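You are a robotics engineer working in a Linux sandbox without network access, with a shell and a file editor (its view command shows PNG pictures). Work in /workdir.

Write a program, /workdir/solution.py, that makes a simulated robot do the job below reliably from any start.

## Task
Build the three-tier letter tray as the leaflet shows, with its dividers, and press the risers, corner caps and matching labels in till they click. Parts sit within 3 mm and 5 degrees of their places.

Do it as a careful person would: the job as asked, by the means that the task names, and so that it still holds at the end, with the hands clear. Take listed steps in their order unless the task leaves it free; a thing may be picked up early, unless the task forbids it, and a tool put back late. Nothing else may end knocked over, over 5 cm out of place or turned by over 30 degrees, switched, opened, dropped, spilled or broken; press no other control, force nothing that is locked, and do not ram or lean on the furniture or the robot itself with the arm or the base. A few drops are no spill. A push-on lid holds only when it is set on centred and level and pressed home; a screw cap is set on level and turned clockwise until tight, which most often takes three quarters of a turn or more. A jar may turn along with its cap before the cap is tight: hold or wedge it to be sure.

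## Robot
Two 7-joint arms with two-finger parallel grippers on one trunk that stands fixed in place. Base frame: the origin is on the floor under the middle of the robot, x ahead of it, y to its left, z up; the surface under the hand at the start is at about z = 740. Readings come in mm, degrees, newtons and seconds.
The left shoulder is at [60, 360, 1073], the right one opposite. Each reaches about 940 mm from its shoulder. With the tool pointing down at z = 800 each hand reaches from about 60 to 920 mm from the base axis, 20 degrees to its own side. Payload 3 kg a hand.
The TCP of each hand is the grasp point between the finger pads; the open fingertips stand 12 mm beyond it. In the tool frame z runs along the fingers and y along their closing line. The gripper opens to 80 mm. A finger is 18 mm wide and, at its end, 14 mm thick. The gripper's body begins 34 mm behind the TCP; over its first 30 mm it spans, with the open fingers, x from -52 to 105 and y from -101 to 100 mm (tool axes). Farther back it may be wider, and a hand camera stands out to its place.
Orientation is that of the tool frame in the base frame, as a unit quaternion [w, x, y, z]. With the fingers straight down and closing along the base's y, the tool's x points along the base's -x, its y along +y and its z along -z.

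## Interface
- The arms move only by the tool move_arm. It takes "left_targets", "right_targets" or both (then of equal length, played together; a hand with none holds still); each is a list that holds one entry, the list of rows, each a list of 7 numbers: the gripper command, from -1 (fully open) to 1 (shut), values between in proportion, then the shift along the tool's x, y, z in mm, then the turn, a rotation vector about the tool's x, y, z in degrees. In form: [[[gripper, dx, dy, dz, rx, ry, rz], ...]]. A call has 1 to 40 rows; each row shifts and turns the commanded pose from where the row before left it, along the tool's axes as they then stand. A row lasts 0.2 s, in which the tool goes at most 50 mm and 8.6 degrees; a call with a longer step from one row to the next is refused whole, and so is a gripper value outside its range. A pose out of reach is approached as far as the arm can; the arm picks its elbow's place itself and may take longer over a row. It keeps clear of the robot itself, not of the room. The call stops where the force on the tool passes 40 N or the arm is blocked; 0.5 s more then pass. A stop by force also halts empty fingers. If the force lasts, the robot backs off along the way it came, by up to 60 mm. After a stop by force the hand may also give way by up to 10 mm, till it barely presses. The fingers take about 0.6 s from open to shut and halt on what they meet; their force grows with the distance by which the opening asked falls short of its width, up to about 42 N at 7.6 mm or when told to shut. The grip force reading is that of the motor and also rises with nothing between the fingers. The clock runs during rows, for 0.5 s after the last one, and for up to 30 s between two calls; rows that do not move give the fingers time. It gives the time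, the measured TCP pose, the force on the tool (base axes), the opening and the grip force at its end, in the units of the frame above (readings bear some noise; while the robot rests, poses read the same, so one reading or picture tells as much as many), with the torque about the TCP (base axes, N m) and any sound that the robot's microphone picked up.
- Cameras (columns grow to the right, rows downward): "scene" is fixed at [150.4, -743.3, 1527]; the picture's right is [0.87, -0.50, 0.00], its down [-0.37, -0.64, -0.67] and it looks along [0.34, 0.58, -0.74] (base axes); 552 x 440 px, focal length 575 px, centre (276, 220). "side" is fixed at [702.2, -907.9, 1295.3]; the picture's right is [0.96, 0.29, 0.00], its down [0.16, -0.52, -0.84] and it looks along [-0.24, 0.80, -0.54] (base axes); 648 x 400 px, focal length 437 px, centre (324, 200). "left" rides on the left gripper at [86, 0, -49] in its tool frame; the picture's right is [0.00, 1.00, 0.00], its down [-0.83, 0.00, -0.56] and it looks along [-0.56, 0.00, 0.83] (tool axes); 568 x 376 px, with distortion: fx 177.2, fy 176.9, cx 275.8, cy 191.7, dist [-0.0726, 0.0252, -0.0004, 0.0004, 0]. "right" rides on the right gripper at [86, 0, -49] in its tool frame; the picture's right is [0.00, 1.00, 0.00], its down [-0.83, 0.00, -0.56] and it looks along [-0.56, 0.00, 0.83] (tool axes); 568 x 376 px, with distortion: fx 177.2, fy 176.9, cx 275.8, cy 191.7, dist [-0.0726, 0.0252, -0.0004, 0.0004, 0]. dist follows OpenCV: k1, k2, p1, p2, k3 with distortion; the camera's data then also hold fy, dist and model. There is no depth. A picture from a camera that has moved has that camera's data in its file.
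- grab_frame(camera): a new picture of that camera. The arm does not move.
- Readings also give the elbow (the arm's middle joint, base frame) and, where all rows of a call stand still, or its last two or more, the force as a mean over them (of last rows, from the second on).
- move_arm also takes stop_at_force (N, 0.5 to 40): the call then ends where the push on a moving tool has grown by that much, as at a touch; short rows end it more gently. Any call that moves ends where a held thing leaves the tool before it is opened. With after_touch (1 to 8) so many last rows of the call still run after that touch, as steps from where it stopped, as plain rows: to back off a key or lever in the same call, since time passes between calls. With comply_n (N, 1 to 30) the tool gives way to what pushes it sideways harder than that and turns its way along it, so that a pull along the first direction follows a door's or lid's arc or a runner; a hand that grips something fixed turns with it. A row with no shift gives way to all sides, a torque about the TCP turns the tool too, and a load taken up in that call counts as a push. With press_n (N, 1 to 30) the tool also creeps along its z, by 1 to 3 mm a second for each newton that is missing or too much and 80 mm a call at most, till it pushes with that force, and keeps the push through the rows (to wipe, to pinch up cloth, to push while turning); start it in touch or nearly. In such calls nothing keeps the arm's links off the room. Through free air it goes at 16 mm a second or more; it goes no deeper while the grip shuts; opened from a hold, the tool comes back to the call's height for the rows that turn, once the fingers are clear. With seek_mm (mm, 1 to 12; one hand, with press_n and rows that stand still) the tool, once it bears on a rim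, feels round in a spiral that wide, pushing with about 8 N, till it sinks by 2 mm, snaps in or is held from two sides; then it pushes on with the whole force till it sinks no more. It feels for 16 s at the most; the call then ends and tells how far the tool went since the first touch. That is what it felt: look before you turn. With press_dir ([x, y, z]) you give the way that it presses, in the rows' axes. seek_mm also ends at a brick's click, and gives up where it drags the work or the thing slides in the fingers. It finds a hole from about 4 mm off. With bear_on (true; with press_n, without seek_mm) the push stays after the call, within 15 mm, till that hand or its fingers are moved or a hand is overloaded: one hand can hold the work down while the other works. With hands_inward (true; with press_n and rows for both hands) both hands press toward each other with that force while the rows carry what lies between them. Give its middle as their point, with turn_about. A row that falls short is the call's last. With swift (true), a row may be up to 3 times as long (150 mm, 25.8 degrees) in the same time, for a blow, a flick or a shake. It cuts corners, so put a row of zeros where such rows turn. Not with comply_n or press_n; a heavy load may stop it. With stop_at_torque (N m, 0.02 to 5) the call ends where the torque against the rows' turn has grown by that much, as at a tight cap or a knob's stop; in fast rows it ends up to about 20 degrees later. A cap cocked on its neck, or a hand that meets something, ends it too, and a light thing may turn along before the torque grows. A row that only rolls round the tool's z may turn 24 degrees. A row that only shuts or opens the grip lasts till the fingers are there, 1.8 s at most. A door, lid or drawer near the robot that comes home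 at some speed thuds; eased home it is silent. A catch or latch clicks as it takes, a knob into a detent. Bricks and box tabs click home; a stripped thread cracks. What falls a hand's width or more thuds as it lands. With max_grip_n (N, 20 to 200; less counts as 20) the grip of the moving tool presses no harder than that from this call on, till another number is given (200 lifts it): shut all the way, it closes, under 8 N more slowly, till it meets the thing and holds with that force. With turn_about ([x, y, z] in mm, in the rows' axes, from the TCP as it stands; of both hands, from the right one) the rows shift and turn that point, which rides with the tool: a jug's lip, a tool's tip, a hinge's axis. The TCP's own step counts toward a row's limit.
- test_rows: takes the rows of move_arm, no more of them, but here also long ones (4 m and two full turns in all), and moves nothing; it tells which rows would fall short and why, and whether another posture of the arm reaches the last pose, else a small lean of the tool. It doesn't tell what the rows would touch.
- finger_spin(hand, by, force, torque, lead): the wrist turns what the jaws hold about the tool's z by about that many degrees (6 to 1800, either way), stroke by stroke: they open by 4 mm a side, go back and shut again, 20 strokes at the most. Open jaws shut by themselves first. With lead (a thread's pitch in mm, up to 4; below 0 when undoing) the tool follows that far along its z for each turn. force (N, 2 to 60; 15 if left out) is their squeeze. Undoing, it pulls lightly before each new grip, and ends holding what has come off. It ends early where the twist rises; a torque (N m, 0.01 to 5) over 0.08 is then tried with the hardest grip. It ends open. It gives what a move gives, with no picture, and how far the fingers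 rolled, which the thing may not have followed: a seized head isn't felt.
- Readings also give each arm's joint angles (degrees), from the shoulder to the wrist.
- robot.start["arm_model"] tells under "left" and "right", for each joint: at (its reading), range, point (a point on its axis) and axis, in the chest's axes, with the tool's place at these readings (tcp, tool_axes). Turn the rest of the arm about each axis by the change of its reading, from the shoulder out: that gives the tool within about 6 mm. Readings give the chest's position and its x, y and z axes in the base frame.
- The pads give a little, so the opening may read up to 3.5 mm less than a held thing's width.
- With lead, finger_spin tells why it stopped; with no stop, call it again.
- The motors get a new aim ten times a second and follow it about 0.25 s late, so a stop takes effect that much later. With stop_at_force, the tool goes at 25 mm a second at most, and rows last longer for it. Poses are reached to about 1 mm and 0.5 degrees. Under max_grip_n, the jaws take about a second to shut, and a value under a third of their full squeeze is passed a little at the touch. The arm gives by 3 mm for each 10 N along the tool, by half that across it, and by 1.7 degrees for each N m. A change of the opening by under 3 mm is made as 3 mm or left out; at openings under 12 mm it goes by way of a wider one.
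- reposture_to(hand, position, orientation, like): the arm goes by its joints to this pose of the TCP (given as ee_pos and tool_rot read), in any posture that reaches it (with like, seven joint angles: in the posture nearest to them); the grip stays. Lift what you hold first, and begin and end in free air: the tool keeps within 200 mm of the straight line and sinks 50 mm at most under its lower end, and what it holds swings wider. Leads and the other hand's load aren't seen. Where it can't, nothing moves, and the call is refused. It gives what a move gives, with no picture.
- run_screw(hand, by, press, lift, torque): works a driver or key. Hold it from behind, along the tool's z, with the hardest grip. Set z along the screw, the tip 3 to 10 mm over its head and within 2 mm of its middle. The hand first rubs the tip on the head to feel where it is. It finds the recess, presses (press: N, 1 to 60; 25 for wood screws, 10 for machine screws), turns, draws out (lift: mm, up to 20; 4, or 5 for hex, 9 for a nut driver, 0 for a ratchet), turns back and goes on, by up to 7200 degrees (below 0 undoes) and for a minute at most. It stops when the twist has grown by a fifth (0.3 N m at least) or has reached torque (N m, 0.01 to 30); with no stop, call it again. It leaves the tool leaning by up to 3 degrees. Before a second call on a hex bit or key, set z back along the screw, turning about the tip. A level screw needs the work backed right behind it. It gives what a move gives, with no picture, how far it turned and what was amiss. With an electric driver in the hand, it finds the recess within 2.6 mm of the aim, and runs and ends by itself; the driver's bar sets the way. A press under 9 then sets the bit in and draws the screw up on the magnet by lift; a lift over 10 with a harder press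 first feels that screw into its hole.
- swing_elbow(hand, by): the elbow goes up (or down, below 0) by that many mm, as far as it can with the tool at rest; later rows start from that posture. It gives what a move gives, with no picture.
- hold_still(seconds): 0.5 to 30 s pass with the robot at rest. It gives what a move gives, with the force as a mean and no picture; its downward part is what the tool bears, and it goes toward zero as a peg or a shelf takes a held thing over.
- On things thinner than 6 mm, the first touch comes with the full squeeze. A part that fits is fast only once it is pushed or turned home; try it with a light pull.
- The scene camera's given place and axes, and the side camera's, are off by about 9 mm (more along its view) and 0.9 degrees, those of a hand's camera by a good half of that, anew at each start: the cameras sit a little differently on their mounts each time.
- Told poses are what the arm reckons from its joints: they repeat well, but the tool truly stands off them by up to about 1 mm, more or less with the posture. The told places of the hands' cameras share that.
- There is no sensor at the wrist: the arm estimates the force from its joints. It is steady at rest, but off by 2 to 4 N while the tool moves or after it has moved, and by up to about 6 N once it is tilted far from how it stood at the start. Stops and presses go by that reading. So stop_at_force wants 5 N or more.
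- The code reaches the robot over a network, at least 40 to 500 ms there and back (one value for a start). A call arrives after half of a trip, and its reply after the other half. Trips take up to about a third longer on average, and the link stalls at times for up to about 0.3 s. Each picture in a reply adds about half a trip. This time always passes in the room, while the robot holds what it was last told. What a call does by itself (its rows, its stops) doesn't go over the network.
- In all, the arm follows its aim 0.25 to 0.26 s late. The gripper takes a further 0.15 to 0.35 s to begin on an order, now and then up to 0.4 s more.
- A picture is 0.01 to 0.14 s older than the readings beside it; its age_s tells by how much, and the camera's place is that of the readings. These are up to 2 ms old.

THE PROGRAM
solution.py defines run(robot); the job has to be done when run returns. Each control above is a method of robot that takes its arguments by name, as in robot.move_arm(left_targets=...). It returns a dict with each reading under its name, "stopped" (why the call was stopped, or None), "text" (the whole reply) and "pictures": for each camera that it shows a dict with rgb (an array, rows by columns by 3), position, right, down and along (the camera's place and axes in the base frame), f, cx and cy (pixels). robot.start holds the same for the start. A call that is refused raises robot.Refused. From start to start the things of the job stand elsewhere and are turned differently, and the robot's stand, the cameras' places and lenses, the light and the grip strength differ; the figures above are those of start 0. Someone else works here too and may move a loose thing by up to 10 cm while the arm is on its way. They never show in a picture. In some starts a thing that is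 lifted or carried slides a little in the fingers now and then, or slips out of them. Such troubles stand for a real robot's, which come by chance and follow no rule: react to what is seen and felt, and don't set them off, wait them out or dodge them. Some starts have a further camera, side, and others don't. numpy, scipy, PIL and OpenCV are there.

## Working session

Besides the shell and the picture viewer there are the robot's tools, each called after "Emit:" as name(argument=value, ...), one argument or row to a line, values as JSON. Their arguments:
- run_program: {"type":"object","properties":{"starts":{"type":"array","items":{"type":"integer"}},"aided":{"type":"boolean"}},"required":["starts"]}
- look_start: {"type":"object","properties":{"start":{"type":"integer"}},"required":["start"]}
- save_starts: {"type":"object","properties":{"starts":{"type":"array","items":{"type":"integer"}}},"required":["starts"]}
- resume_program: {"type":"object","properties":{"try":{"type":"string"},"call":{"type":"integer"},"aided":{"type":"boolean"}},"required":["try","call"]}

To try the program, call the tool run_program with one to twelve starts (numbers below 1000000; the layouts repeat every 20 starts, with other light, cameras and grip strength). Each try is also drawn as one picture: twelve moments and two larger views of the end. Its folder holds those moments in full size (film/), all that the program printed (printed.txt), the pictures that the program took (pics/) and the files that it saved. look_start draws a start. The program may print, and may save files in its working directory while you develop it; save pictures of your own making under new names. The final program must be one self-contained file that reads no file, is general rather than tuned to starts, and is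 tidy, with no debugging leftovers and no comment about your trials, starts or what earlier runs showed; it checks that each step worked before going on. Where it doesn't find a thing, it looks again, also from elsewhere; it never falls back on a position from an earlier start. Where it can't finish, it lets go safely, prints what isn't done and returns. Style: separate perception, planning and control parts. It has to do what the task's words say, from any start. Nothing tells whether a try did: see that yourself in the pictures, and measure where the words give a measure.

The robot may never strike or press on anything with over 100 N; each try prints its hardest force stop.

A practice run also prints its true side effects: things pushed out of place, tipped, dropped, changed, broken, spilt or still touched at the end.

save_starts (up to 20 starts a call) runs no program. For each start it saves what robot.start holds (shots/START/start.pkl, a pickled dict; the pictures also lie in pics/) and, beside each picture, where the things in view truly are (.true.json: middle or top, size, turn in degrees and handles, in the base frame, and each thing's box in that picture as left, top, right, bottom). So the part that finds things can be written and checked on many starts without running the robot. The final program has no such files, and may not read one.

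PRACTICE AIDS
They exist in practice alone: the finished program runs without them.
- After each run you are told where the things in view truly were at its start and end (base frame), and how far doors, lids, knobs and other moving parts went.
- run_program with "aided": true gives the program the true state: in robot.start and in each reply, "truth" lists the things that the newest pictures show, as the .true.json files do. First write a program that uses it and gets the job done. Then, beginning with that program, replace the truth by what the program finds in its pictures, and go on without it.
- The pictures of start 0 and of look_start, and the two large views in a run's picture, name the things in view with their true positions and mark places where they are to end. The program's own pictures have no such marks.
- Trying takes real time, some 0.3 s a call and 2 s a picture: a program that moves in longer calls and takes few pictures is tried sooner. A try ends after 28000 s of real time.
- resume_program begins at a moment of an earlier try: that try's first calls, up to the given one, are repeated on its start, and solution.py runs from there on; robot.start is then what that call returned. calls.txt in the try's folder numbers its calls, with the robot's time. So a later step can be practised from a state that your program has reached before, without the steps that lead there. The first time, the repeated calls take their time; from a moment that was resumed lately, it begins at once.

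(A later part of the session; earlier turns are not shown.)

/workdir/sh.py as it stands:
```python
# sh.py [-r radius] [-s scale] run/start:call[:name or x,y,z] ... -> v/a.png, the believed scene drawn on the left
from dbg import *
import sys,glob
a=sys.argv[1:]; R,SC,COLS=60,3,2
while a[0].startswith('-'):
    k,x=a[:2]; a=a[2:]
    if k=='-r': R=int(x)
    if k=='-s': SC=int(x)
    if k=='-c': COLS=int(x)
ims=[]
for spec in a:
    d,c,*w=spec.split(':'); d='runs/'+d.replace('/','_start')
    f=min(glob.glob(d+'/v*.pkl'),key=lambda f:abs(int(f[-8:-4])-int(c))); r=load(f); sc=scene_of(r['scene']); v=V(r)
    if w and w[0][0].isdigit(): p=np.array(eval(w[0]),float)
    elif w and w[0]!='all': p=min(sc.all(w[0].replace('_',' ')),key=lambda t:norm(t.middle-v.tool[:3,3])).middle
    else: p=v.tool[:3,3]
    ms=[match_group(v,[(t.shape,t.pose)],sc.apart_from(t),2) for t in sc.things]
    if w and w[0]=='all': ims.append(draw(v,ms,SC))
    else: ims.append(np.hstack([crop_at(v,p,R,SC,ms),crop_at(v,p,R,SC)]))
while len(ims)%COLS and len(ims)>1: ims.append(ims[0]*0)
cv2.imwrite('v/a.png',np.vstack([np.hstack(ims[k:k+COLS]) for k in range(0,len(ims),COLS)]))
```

View /workdir/v/a.png

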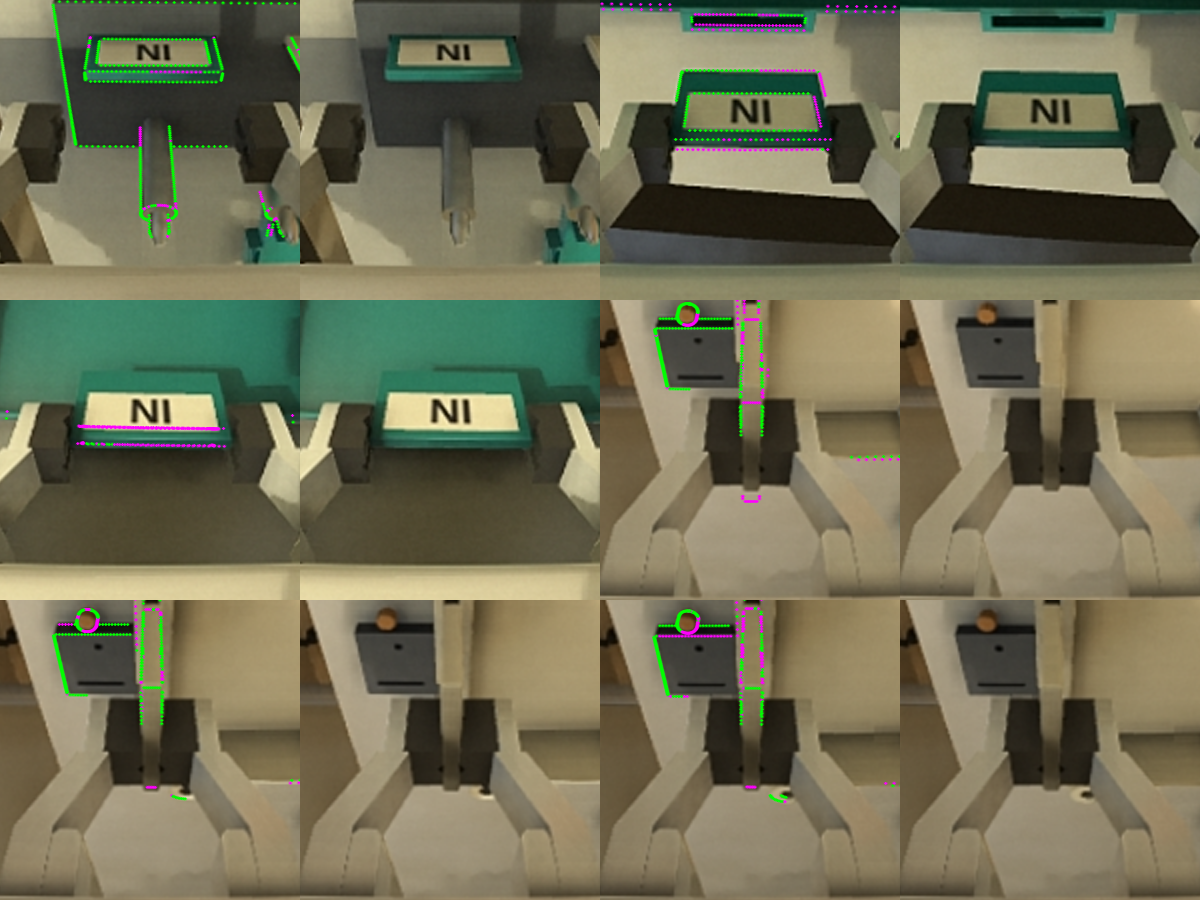

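```bash
cd /workdir && for x in 6:425:452 19:508:535 8:580:607 8:98:125 4:293:312 2:40:75; do IFS=: read s a b <<<$x; echo "== $s"; awk -F'[][]' -v a=$a -v b=$b '$2>=a && $2<=b' runs/022_start$s/log.txt | cut -c1-170 | grep -v "press\|could be taken\|refit"; done; python sh.py -r 60 -s 2 022/6:449:cream_label 022/6:452:cream_label 022/19:532:cream_label 022/19:535:cream_label 022/8:582:cap 022/8:607:cap 022/4:295:riser 022/2:53:cap
```

```text
== 6
[431]   closed 4.2 [-0.04 -0.13 -0.4 ]
[433]   # ['heard: thud', 'stopped in row 8 (left hand): the held thing left the tool; the commanded pose is now the measured one']
[433] TROUBLE the part slipped out of the fingers
[444]   likely [[389.0, 207.0, 756.0], [318.0, -185.0, 756.0]]
[450]   fallen cream label 0.6 [387.41 203.33 756.34] z [ 0.45  0.89 -0.  ] x [-0.89  0.45  0.  ]
[452] TROUBLE the cream label could not be fitted
== 19
[514]   closed 4.2 [-0.29 -0.31  0.5 ]
[516]   # ['heard: thud', 'stopped in row 9 (left hand): the held thing left the tool; the commanded pose is now the measured one']
[516] TROUBLE the part slipped out of the fingers
[527]   likely [[456.0, 238.0, 756.0], [699.0, -433.0, 743.0], [568.0, -276.0, 743.0]]
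[533]   fallen cream label 0.66 [458.03 241.27 756.48] z [ 0.31  0.95 -0.  ] x [-0.95  0.31 -0.  ]
[535] TROUBLE the cream label could not be fitted
== 8
[580] PICK cap [ 588. -220.  747.] right hd 82 lean 14 w 16.7 cost 5.2  cpu 187
[582]   cap 0.85 [ 586.81 -221.16  746.68] tilt 50 yaw -93
[587]   closed 0.0 [ 0.12  0.08 -0.67]
[588] TROUBLE the fingers missed the cap
[599]   likely [[564.0, -164.0, 759.0], [800.0, -466.0, 759.0]]
[605]   cap 0.9 [ 566.35 -163.45  746.68] tilt 50 yaw -178
[607] TROUBLE the cap could not be fitted
== 8
[98] PICK cap [661. -72. 752.] right hd 0 lean 12 w 16.7 cost 23.3  cpu 54
[100]   cap 0.88 [660.22 -71.63 751.5 ] tilt 180 yaw 0
[105]   closed 16.8 [-0.15 -0.27 -0.33]
[106] SETDOWN cap [ 600. -210.  752.]
[107]   # ['stopped in row 18 (right hand): the held thing left the tool; the commanded pose is now the measured one']
[107] TROUBLE the part slipped out of the fingers
[118]   likely [[586.0, -222.0, 759.0], [800.0, -468.0, 759.0]]
[124]   cap 0.8 [ 587.88 -219.75  746.68] tilt 50 yaw -98
== 4
[293] PICK riser [425. -83. 754.] right hd 75 lean 0 w 13.1 cost 0.0  cpu 70
[295] TROUBLE the riser is not where it was
[309] PICK riser [425. -83. 754.] right hd 75 lean 0 w 13.1 cost 0.0  cpu 75
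== 2
[42]   cap 0.81 [431.72 -50.68 746.68] tilt 50 yaw 180
[48]   cap 0.88 [ 630.69 -154.61  747.5 ] tilt 0 yaw 0
[51] PICK cap [432. -51. 747.] right hd 90 lean 12 w 18.0 cost 12.0  cpu 23
[53]   cap 0.48 [427.03 -50.69 746.68] tilt 50 yaw 63
[53] TROUBLE the cap is not where it was
[64]   likely [[428.0, -52.0, 759.0], [418.0, -16.0, 759.0], [550.0, 336.0, 759.0], [240.0, -280.0, 759.0]]
[72]   cap 0.92 [426.46 -51.22 747.5 ] tilt 0 yaw 0
[75] PICK cap [426. -51. 748.] right hd 90 lean 24 w 16.7 cost 9.7  cpu 45Traceback (most recent call last):
  File "/workdir/sh.py", line 15, in <module>
    elif w and w[0]!='all': p=min(sc.all(w[0].replace('_',' ')),key=lambda t:norm(t.middle-v.tool[:3,3])).middle
                              ~~~^^^^^^^^^^^^^^^^^^^^^^^^^^^^^^^^^^^^^^^^^^^^^^^^^^^^^^^^^^^^^^^^^^^^^^^^
ValueError: min() iterable argument is empty
```

View /workdir/v/a.png

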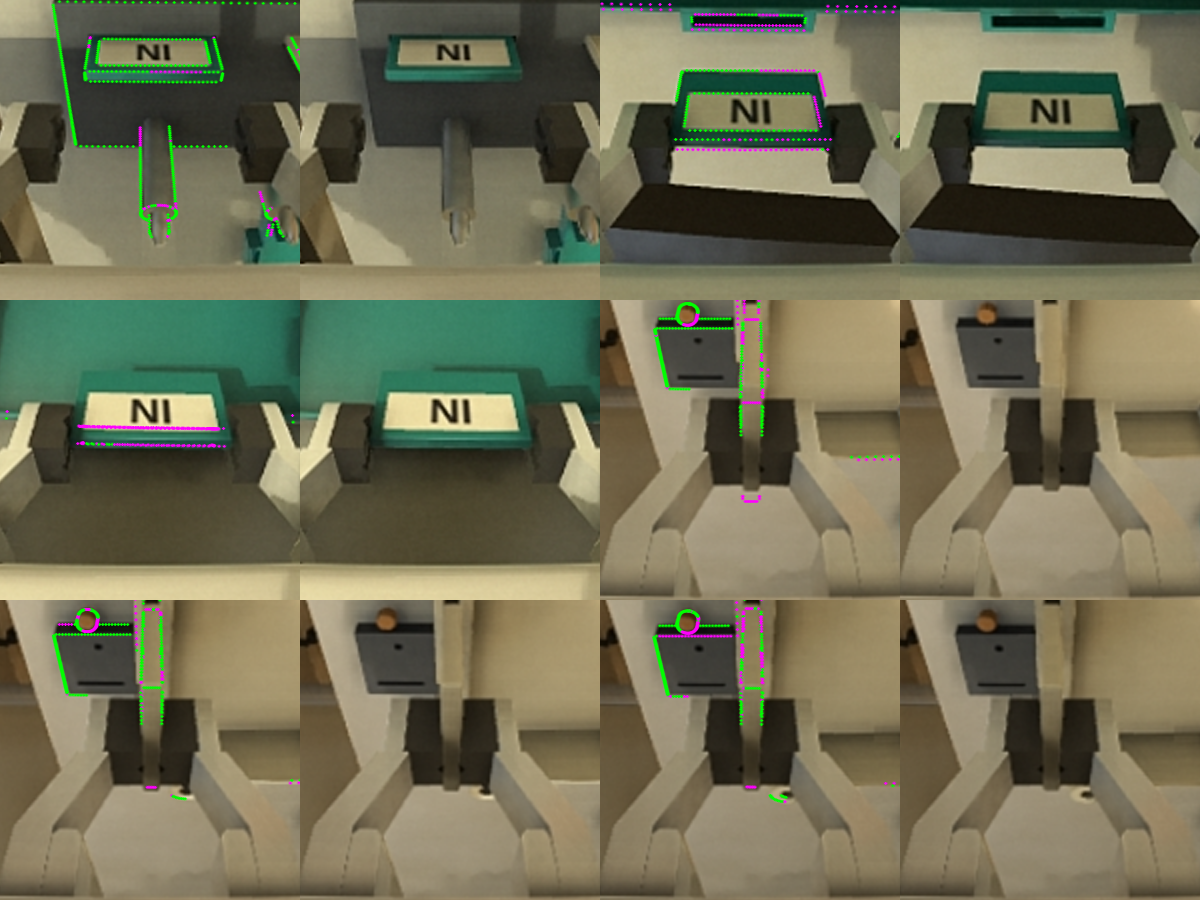

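```bash
cd /workdir && wc -l src/*.py && cat build.sh
```

```text
    30 src/00_head.py
   396 src/10_geometry.py
   313 src/20_vision.py
   432 src/30_scene.py
   336 src/40_planning.py
   159 src/50_control.py
   160 src/55_lookout.py
   248 src/60_job.py
  2074 total
#!/bin/bash
cd /workdir; cat src/*.py "$@" > solution.py; cat src/*.py > lib.py
```

```bash
cd /workdir && cat src/00_head.py src/10_geometry.py
```

```text
"""Build the three-tier letter tray in the order of its leaflet.

Lengths are in mm, angles in degrees, forces in newtons. A pose is a 4x4 matrix.

  geometry    poses, and the shapes of the parts and of the hand
  perception  finds the parts in the hand cameras' pictures and fits their edges
  planning    chooses grasps and routes that keep the hand clear of everything
  control     moves the arms and feels for contact
  job         the leaflet's steps, each checked before the next
"""
import collections
import contextlib
import copy
import functools
import itertools

import cv2
import numpy as np
from scipy.ndimage import maximum_filter
from scipy.optimize import minimize
from scipy.spatial.transform import Rotation


class Trouble(Exception):
    """A step did not go as it should have."""


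class OutOfReach(Trouble):
    """An arm could not follow its rows."""


# ======================================================================== geometry

UP = np.array([0.0, 0.0, 1.0])
SELF = np.eye(4)
TABLE_Z = 740.0


def pose(xyz=(0, 0, 0), yaw=0.0):
    c, s = np.cos(np.radians(yaw)), np.sin(np.radians(yaw))
    return np.array([[c, -s, 0, xyz[0]], [s, c, 0, xyz[1]], [0, 0, 1, xyz[2]], [0, 0, 0, 1]])


def pitched(angle):
    return twist([0, 0, 0, 0, angle, 0])


def twist(vector):
    """The pose with this shift (first three) and rotation vector (last three)."""
    matrix = np.eye(4)
    matrix[:3, :3] = Rotation.from_rotvec(np.asarray(vector[3:6], float), degrees=True).as_matrix()
    matrix[:3, 3] = vector[:3]
    return matrix


def untwist(matrix):
    return np.r_[matrix[:3, 3], Rotation.from_matrix(matrix[:3, :3]).as_rotvec(degrees=True)]


def inv(matrix):
    result = np.eye(4)
    result[:3, :3] = matrix[:3, :3].T
    result[:3, 3] = -matrix[:3, :3].T @ matrix[:3, 3]
    return result


def apply(matrix, points):
    return np.asarray(points, float) @ matrix[:3, :3].T + matrix[:3, 3]


def shifted(matrix, offset):
    return pose(offset) @ matrix


def raised(matrix, height):
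    return shifted(matrix, height * UP)


def nudged(matrix, vector):
    """Shift a pose and turn it about its own origin, both in the outer axes."""
    result = matrix.copy()
    result[:3, :3] = twist(vector)[:3, :3] @ matrix[:3, :3]
    result[:3, 3] += vector[:3]
    return result


def difference(a, b):
    """The vector that nudges pose b onto pose a."""
    turn = Rotation.from_matrix(a[:3, :3] @ b[:3, :3].T).as_rotvec(degrees=True)
    return np.r_[a[:3, 3] - b[:3, 3], turn]


def wrap(angle):
    return (angle + 180.0) % 360.0 - 180.0


def yaw_of(matrix):
    return np.degrees(np.arctan2(matrix[1, 0], matrix[0, 0]))


def at_height(matrix, z):
    return raised(matrix, z - matrix[2, 3])


def tilt_of(matrix):
    return np.degrees(np.arccos(np.clip(matrix[2, 2], -1, 1)))


def levelled(matrix, z):
    return pose((*matrix[:2, 3], z), yaw_of(matrix))


def tool_pose(xyz, yaw=0.0, pitch=0.0):
    """A tool that points down. At yaw 0 its camera is on the robot's side; pitch raises the camera."""
    return pose(xyz, yaw) @ pitched(pitch + 180)


def heading(tool):
    """The yaw that a tool would have if it were tipped straight down."""
    return np.degrees(np.arctan2(-tool[1, 0] - tool[0, 1], tool[1, 1] - tool[0, 0]))


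def lean(tool):
    """The rotation vector by which a tool is tipped from pointing straight down."""
    axis = np.array([tool[1, 2], -tool[0, 2], 0.0])
    return axis / (norm(axis) + 1e-9) * np.degrees(np.arctan2(norm(axis), -tool[2, 2]))


def norm(vectors):
    return np.linalg.norm(vectors, axis=-1)


class Edges:
    """Sample points on edges, with their tangents.

    dark points to the side known to be darker (or is zero), twin leads to a close parallel
    edge (or is zero), and weight says how far the edge is to be trusted.
    """

    FIELDS = ("point", "tangent", "dark", "twin", "weight")

    def __init__(self, point, tangent, dark=(0, 0, 0), twin=(0, 0, 0), weight=1.0):
        self.point = np.asarray(point, float).reshape(-1, 3)
        self.tangent, self.dark, self.twin = (
            np.broadcast_to(np.asarray(v, float), self.point.shape) for v in (tangent, dark, twin))
        self.weight = np.broadcast_to(np.asarray(weight, float), len(self.point))

    @staticmethod
    def join(parts):
        return Edges(*(np.concatenate([getattr(p, name) for p in parts]) for name in Edges.FIELDS))

    @staticmethod
    def line(a, b, step=1.5, **kind):
        a, b = np.array(a, float), np.array(b, float)
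        count = max(2, int(norm(b - a) / step))
        return Edges(a + (b - a) * ((np.arange(count) + 0.5) / count)[:, None], (b - a) / count, **kind)

    @staticmethod
    def ring(centre, radius, span=(0, 360), hole=False, step=1.0, **kind):
        arc = np.radians(span[1] - span[0])
        count = max(2, int(np.ceil(arc * radius / step)))
        angle = np.radians(span[0]) + arc * (np.arange(count) + 0.5) / count
        out = np.c_[np.cos(angle), np.sin(angle), np.zeros(count)]
        return Edges(np.array(centre) + radius * out, np.cross(UP, out) * arc * radius / count,
                     dark=-out * hole, **kind)

    def moved(self, matrix):
        turn = matrix[:3, :3].T
        return Edges(apply(matrix, self.point), self.tangent @ turn, self.dark @ turn,
                     self.twin @ turn, self.weight)

    def only(self, keep):
        return Edges(*(getattr(self, name)[keep] for name in Edges.FIELDS))


class Shape:
    """A rigid thing made of boxes and upright cones, with the edges that show in a picture."""

    def __init__(self, boxes=(), cones=(), edges=()):
        self.boxes = np.sort(np.array(boxes, float).reshape(-1, 3, 2), axis=2)   # per axis: from, to
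        self.cones = np.array(cones, float).reshape(-1, 6)                        # x, y, z0, z1, r0, r1
        self.edges = Edges.join(edges) if edges else None
        self.wires, self.skin = self._surface()
        self.low, self.high = self.skin.min(0), self.skin.max(0)
        self.middle = (self.low + self.high) / 2

    def _surface(self, step=5.0):
        """Points along the creases and round sides, and points spread over the whole surface."""
        wires, faces = [], []
        for box in self.boxes:
            axes = [np.linspace(lo, hi, 2 + int((hi - lo) / step)) for lo, hi in box]
            grid = np.stack(np.meshgrid(*axes, indexing="ij"), -1).reshape(-1, 3)
            on_face = (grid[:, :, None] == box).any(2)
            on_grid = (np.round(grid / step) % 3 == 0).any(1)
            wires.append(grid[on_face.sum(1) >= 2])
            faces.append(grid[(on_face.sum(1) == 1) & on_grid])
        for x, y, z0, z1, r0, r1 in self.cones:
            for share in np.linspace(0, 1, 2 + int((z1 - z0) / step)):
                radius = r0 + share * (r1 - r0)
                wires.append(Edges.ring((x, y, z0 + share * (z1 - z0)), radius, step=min(step, radius)).point)
        return np.vstack(wires), np.vstack(wires + faces)

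    def edges_from(self, eye):
        return self.edges

    def hides(self, eye, points, margin):
        """Which points this shape, grown by margin, hides from the eye."""
        way = points - eye
        hidden = np.zeros(len(points), bool)
        with np.errstate(all="ignore"):
            for box in self.boxes:
                t0, t1 = (box[:, 0] - margin - eye) / way, (box[:, 1] + margin - eye) / way
                enter, leave = np.minimum(t0, t1).max(1), np.maximum(t0, t1).min(1)
                hidden |= (enter < leave) & (enter < 1) & (leave > 0)
            for x, y, z0, z1, r0, r1 in self.cones:
                offset, radius = eye[:2] - (x, y), min(r0, r1) + margin
                a, b = (way[:, :2] ** 2).sum(1), way[:, :2] @ offset
                root = np.sqrt(b * b - a * (offset @ offset - radius ** 2))
                t0, t1 = (z0 - margin - eye[2]) / way[:, 2], (z1 + margin - eye[2]) / way[:, 2]
                enter = np.maximum((-b - root) / a, np.minimum(t0, t1))
                leave = np.minimum((-b + root) / a, np.maximum(t0, t1))
                hidden |= (enter < leave) & (enter < 1) & (leave > 0)
        return hidden

    def distance(self, points):
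        """How far the nearest of the points is from this shape; below zero if it is inside."""
        nearest = np.inf
        if len(points):
            for box in self.boxes:
                gap = np.maximum(box[:, 0] - points, points - box[:, 1])
                nearest = min(nearest, (norm(np.maximum(gap, 0)) + np.minimum(gap.max(1), 0)).min())
            for x, y, z0, z1, r0, r1 in self.cones:
                gap = np.c_[norm(points[:, :2] - (x, y)) - max(r0, r1),
                            np.maximum(z0 - points[:, 2], points[:, 2] - z1)]
                nearest = min(nearest, (norm(np.maximum(gap, 0)) + np.minimum(gap.max(1), 0)).min())
        return nearest


class Turned(Shape):
    """A part that is round about its z axis. Its profile lists (z, radius) from the bottom up."""

    def __init__(self, *profile):
        super().__init__(cones=[(0, 0, z0, z1, r0, r1) for (z0, r0), (z1, r1) in zip(profile, profile[1:]) if z1 > z0])
        self.profile = np.array([(profile[0][0], 0), *profile, (profile[-1][0], 0)], float)

    def edges_from(self, eye):
        """Its outline as seen from this point, and its sharp rims."""
        (z, r), (dz, dr) = self.profile.T, np.diff(self.profile, axis=0).T
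        toward = np.degrees(np.arctan2(eye[1], eye[0]))
        limit = (dz * r[:-1] + dr * (eye[2] - z[:-1])) / (dz * norm(eye[:2]) + 1e-9)
        facing = np.degrees(np.arccos(np.clip(limit, -1, 1)))        # how far round each face is seen
        bends = np.diff(np.degrees(np.arctan2(dz, dr)))
        parts = []
        for k, side in itertools.product(range(len(dz)), (-1, 1)):
            if 0 < facing[k] < 180:
                out = pose(yaw=toward + side * facing[k])[:3, 0]
                parts.append(Edges.line(r[k] * out + z[k] * UP, r[k + 1] * out + z[k + 1] * UP, 1.0, weight=0.7))
            if k and bends[k - 1] > 0:
                least, most = sorted(facing[k - 1:k + 1])
                span = toward + side * np.array([least * (bends[k - 1] < 60), most])
                if abs(span[1] - span[0]) > 3:
                    parts.append(Edges.ring(z[k] * UP, r[k], sorted(span), step=0.7))
        return Edges.join(parts)


def outline(xs, ys, z, inside_dark=False, trim=1.0, step=1.5, **kind):
    """The four edges of a level rectangle."""
    edges = []
    for sign, x, y in zip((1, -1), xs, ys):
        edges.append(Edges.line((x, ys[0] + trim, z), (x, ys[1] - trim, z), min(step, 1.0),
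                                dark=(sign * inside_dark, 0, 0), **kind))
        edges.append(Edges.line((xs[0] + trim, y, z), (xs[1] - trim, y, z), step,
                                dark=(0, sign * inside_dark, 0), **kind))
    return edges


def strip(a, b, across, **kind):
    """Both edges of a narrow face whose middle runs from a to b."""
    half = np.array(across, float) / 2
    return [Edges.line(a + s * half, b + s * half, twin=-2 * s * half, **kind) for s in (-1, 1)]


# A tray's origin is under the middle of its floor, and its label pocket is at -y.
TRAY_HEIGHT, TRAY_FLOOR, TEAL_FEET = 30.0, 2.5, 2.0
WALL_X, WALL_Y, WALL = 79.6, 109.3, 2.7
CORNERS = [(-88.0, -98.0), (88.0, -98.0), (-88.0, 98.0), (88.0, 98.0)]
POCKET_Y, POCKET_TOP, POCKET_FLOOR = -115.6, 13.8, 6.0
SLOT_YS, RIB_TOP = (-30.0, 39.8), 27.0
RISER_PIN, RISER_BODY, RISER_TOP = 8.0, 42.0, 53.8
CAP_PIN, CAP_HEAD = 7.5, 11.5
LABEL_SIZE, DIVIDER_SIZE = (48.0, 5.0, 28.0), (155.0, 3.0, 38.0)
RACK_SIZE, RACK_ROW, RACK_DEPTH = (330.0, 90.0, 14.0), 27.0, 8.0
RACK_HOLES, RACK_LABELS, RACK_DIVIDER = (-125.0, -75.0, -25.0, 25.0, 75.0, 125.0), (-128.0, -49.0), 78.0
LEAFLET_SIZE, LEAFLET_LEAN = (425.0, 300.0), 30.0


def tray_shape(ribbed=False):
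    top, half = TRAY_HEIGHT, WALL / 2
    width, length = WALL_X + half, WALL_Y + half
    boxes = [[(-width, width), (-length, length), (0, TRAY_FLOOR)],
             [(-width, width), (WALL_Y - half, length), (0, top)],
             [(-width, width), (-length - 1, half - WALL_Y), (0, POCKET_TOP)],
             [(-29, 29), (-122, -length), (0, POCKET_TOP)]]
    edges = outline((-24.4, 24.4), (POCKET_Y - 2.8, POCKET_Y + 2.8), POCKET_TOP, inside_dark=True)
    edges += strip((-76, WALL_Y, top), (76, WALL_Y, top), (0, WALL, 0), step=4, weight=0.4)
    edges.append(Edges.line((-26, -121.1, POCKET_TOP), (26, -121.1, POCKET_TOP), 3, weight=0.4))
    for s in (-1, 1):
        edges += strip((s * 31, -WALL_Y, POCKET_TOP), (s * 76, -WALL_Y, POCKET_TOP), (0, WALL, 0), step=4, weight=0.4)
        boxes.append([(s * (WALL_X - half), s * width), (-length, length), (0, top)])
        edges += strip((s * WALL_X, -88, top), (s * WALL_X, 88, top), (WALL, 0, 0), step=4, weight=0.4)
        for y, side in itertools.product(SLOT_YS * ribbed, (-1, 1)):
            boxes.append([(s * 72.3, s * WALL_X), (y + side * 2.1, y + side * 4.65), (0, RIB_TOP)])
    for x, y in CORNERS:
        outward = 0 if x > 0 else 180
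        edges.append(Edges.ring((x, y, top), 4.05, hole=True, step=0.8))
        edges.append(Edges.ring((x, y, top), 9.0, (outward - 120, outward + 120)))
    return Shape(boxes, [(x, y, 0, top, 9, 9) for x, y in CORNERS], edges)


def plate_shape(size, panel=()):
    """A label or divider standing on its lower edge, with its length along x. panel is drawn on both faces."""
    x, y, top = size[0] / 2, size[1] / 2, size[2]
    edges = [edge.moved(twist([0, s * y, 0, 90, 0, 0])) for edge in panel for s in (-1, 1)]
    for z in (0, top):
        edges += strip((1 - x, 0, z), (x - 1, 0, z), (0, 2 * y, 0))
        edges += [Edges.line((s * x, 0.5 - y, z), (s * x, y - 0.5, z), step=0.5) for s in (-1, 1)]
    for s in (-1, 1):
        edges += strip((s * x, 0, 1), (s * x, 0, top - 1), (0, 2 * y, 0), step=1.0)
    return Shape([[(-x, x), (-y, y), (0, top)]], edges=edges)


def rack_shape():
    """The dark block that the small parts stand in; its origin is in the middle of its top."""
    x, y = RACK_SIZE[0] / 2, RACK_SIZE[1] / 2
    edges = outline((-x, x), (-y, y), 0, step=3) + outline((-x, x), (-y, y), -RACK_SIZE[2], True, step=3, weight=0.5)
    return Shape([[(-x, x), (-y, y), (-RACK_SIZE[2], 0)]], edges=edges)


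def leaflet_shape():
    """The board on its stand, with z up the board from the middle of its lower edge and x into it."""
    y, top = LEAFLET_SIZE[0] / 2, LEAFLET_SIZE[1]
    edges = [Edges.line((0, -y, 1), (0, y, 1), 5, dark=(0, 0, -1))]
    edges += [Edges.line((0, s * y, 0), (0, s * y, top), 5, dark=(0, s, 0)) for s in (-1, 1)]
    return Shape([[(0, 40), (-y, y), (0, top)]], edges=edges)


# The hand, in the tool's frame.
PAD_X, PAD_TOP, PAD_TIP, PAD_THICKNESS, FINGER_TIP = 9.64, -4.5, 9.7, 9.2, 12.0
PINCH = pose((0, 0, 4))         # what a part turns about between the pads
PALM = Shape([[(-24, 24), (-101, 101), (-112, -34)]])
HAND = Shape([PALM.boxes[0], [(-52, -24), (-17, 17), (-81, -42)], [(66, 113), (-22, 22), (-85, -36)],
              [(24, 75), (-6, 6), (-98, -64)], [(0, 68), (0, 90), (-160, -110)]], [(0, 0, -300, -108, 46, 46)])
WRIST = Shape([[(-50, 150), (-90, 90), (-290, -150)]])      # with x toward the shoulder


@functools.lru_cache(maxsize=None)
def fingers(opening):
    """Both fingers at this opening. Their edges are those of the pads."""
    boxes, edges = [], []
    for s in (-1, 1):
        for x, (y0, y1), zs in ((9.6, (0, 14.5), (-6, FINGER_TIP)), (10, (8, 20), (-13, -6)),
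                                (11, (12, 26), (-22, -13)), (12, (10, 26.5), (-34, -22))):
            boxes.append([(-x, x), (s * (opening / 2 + y0), s * (opening / 2 + y1)), zs])
        inner, outer = s * (opening / 2 + 1.5), s * (opening / 2 + PAD_THICKNESS)
        edges += [Edges.line((PAD_X, inner, PAD_TIP), (PAD_X, outer - s, PAD_TIP), 0.7, dark=(0, 0, -1)),
                  Edges.line((-PAD_X, inner, PAD_TOP), (-PAD_X, outer - s, PAD_TOP), 0.7, dark=(1, 0, 0)),
                  Edges.line((PAD_X, outer, PAD_TOP + 1), (PAD_X, outer, PAD_TIP - 1), 1.0, dark=(0, -s, 0)),
                  Edges.line((PAD_X - 2, outer, PAD_TOP), (1 - PAD_X, outer, PAD_TOP), 1.5, dark=(0, -s, 0))]
    return Shape(boxes, edges=edges)


TRAY, RIBBED_TRAY = tray_shape(), tray_shape(ribbed=True)
RACK, LEAFLET = rack_shape(), leaflet_shape()
# A riser's or a cap's origin is in the middle of the shoulder over its lower pin.
RISER = Turned((-RISER_PIN, 2.8), (2 - RISER_PIN, 3.9), (0, 3.9), (0, 7), (RISER_BODY, 7), (RISER_BODY, 3.7),
               (RISER_TOP - 5, 3.7), (RISER_TOP, 1.5))
CAP = Turned((-CAP_PIN, 2.7), (1.5 - CAP_PIN, 3.55), (0, 3.55), (0, 9), (CAP_HEAD - 2.5, 9), (CAP_HEAD - 0.7, 8.3),
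             (CAP_HEAD, 6.5))
CAP_RESTS = (0, 50, 90, 180)            # its tilt on its pin, on pin and rim, on its side, on its head
LABEL = plate_shape(LABEL_SIZE, outline((-20.3, 20.3), (10.5, 24.9), 0, weight=0.4))
DIVIDER = plate_shape(DIVIDER_SIZE)
TRAYS = (TRAY, RIBBED_TRAY)


def lowest(shape, where):
    return apply(where, shape.wires)[:, 2].min()


def resting(shape, turned, xy, floor):
    """The pose of a shape that is turned like this, has its middle over xy and touches the height floor."""
    where = shifted(turned, (*(xy - apply(turned, shape.middle)[:2]), 0))
    return raised(where, floor - lowest(shape, where))


class Thing:
    """Something on the table. Its pose is kept relative to whatever it stands in or is held by."""

    def __init__(self, name, shape, local, parent=None):
        self.name, self.shape, self.local, self.parent = name, shape, local, parent
        self.fitted = False             # it is in its place in the letter tray
        self.sure = True                # it has not moved since it was last seen
        self.row = None                 # of a rack: the y of its holes

    @property
    def pose(self):
        return self.local if self.parent is None else self.parent.pose @ self.local

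    @pose.setter
    def pose(self, value):
        self.local = value if self.parent is None else inv(self.parent.pose) @ value

    @property
    def middle(self):
        return apply(self.pose, self.shape.middle)

    @property
    def root(self):
        return self.parent.root if isinstance(self.parent, Thing) else self

    def attach(self, parent, local=None):
        world = self.pose
        self.parent = parent
        if local is None:
            self.pose = world
        else:
            self.local = local
```

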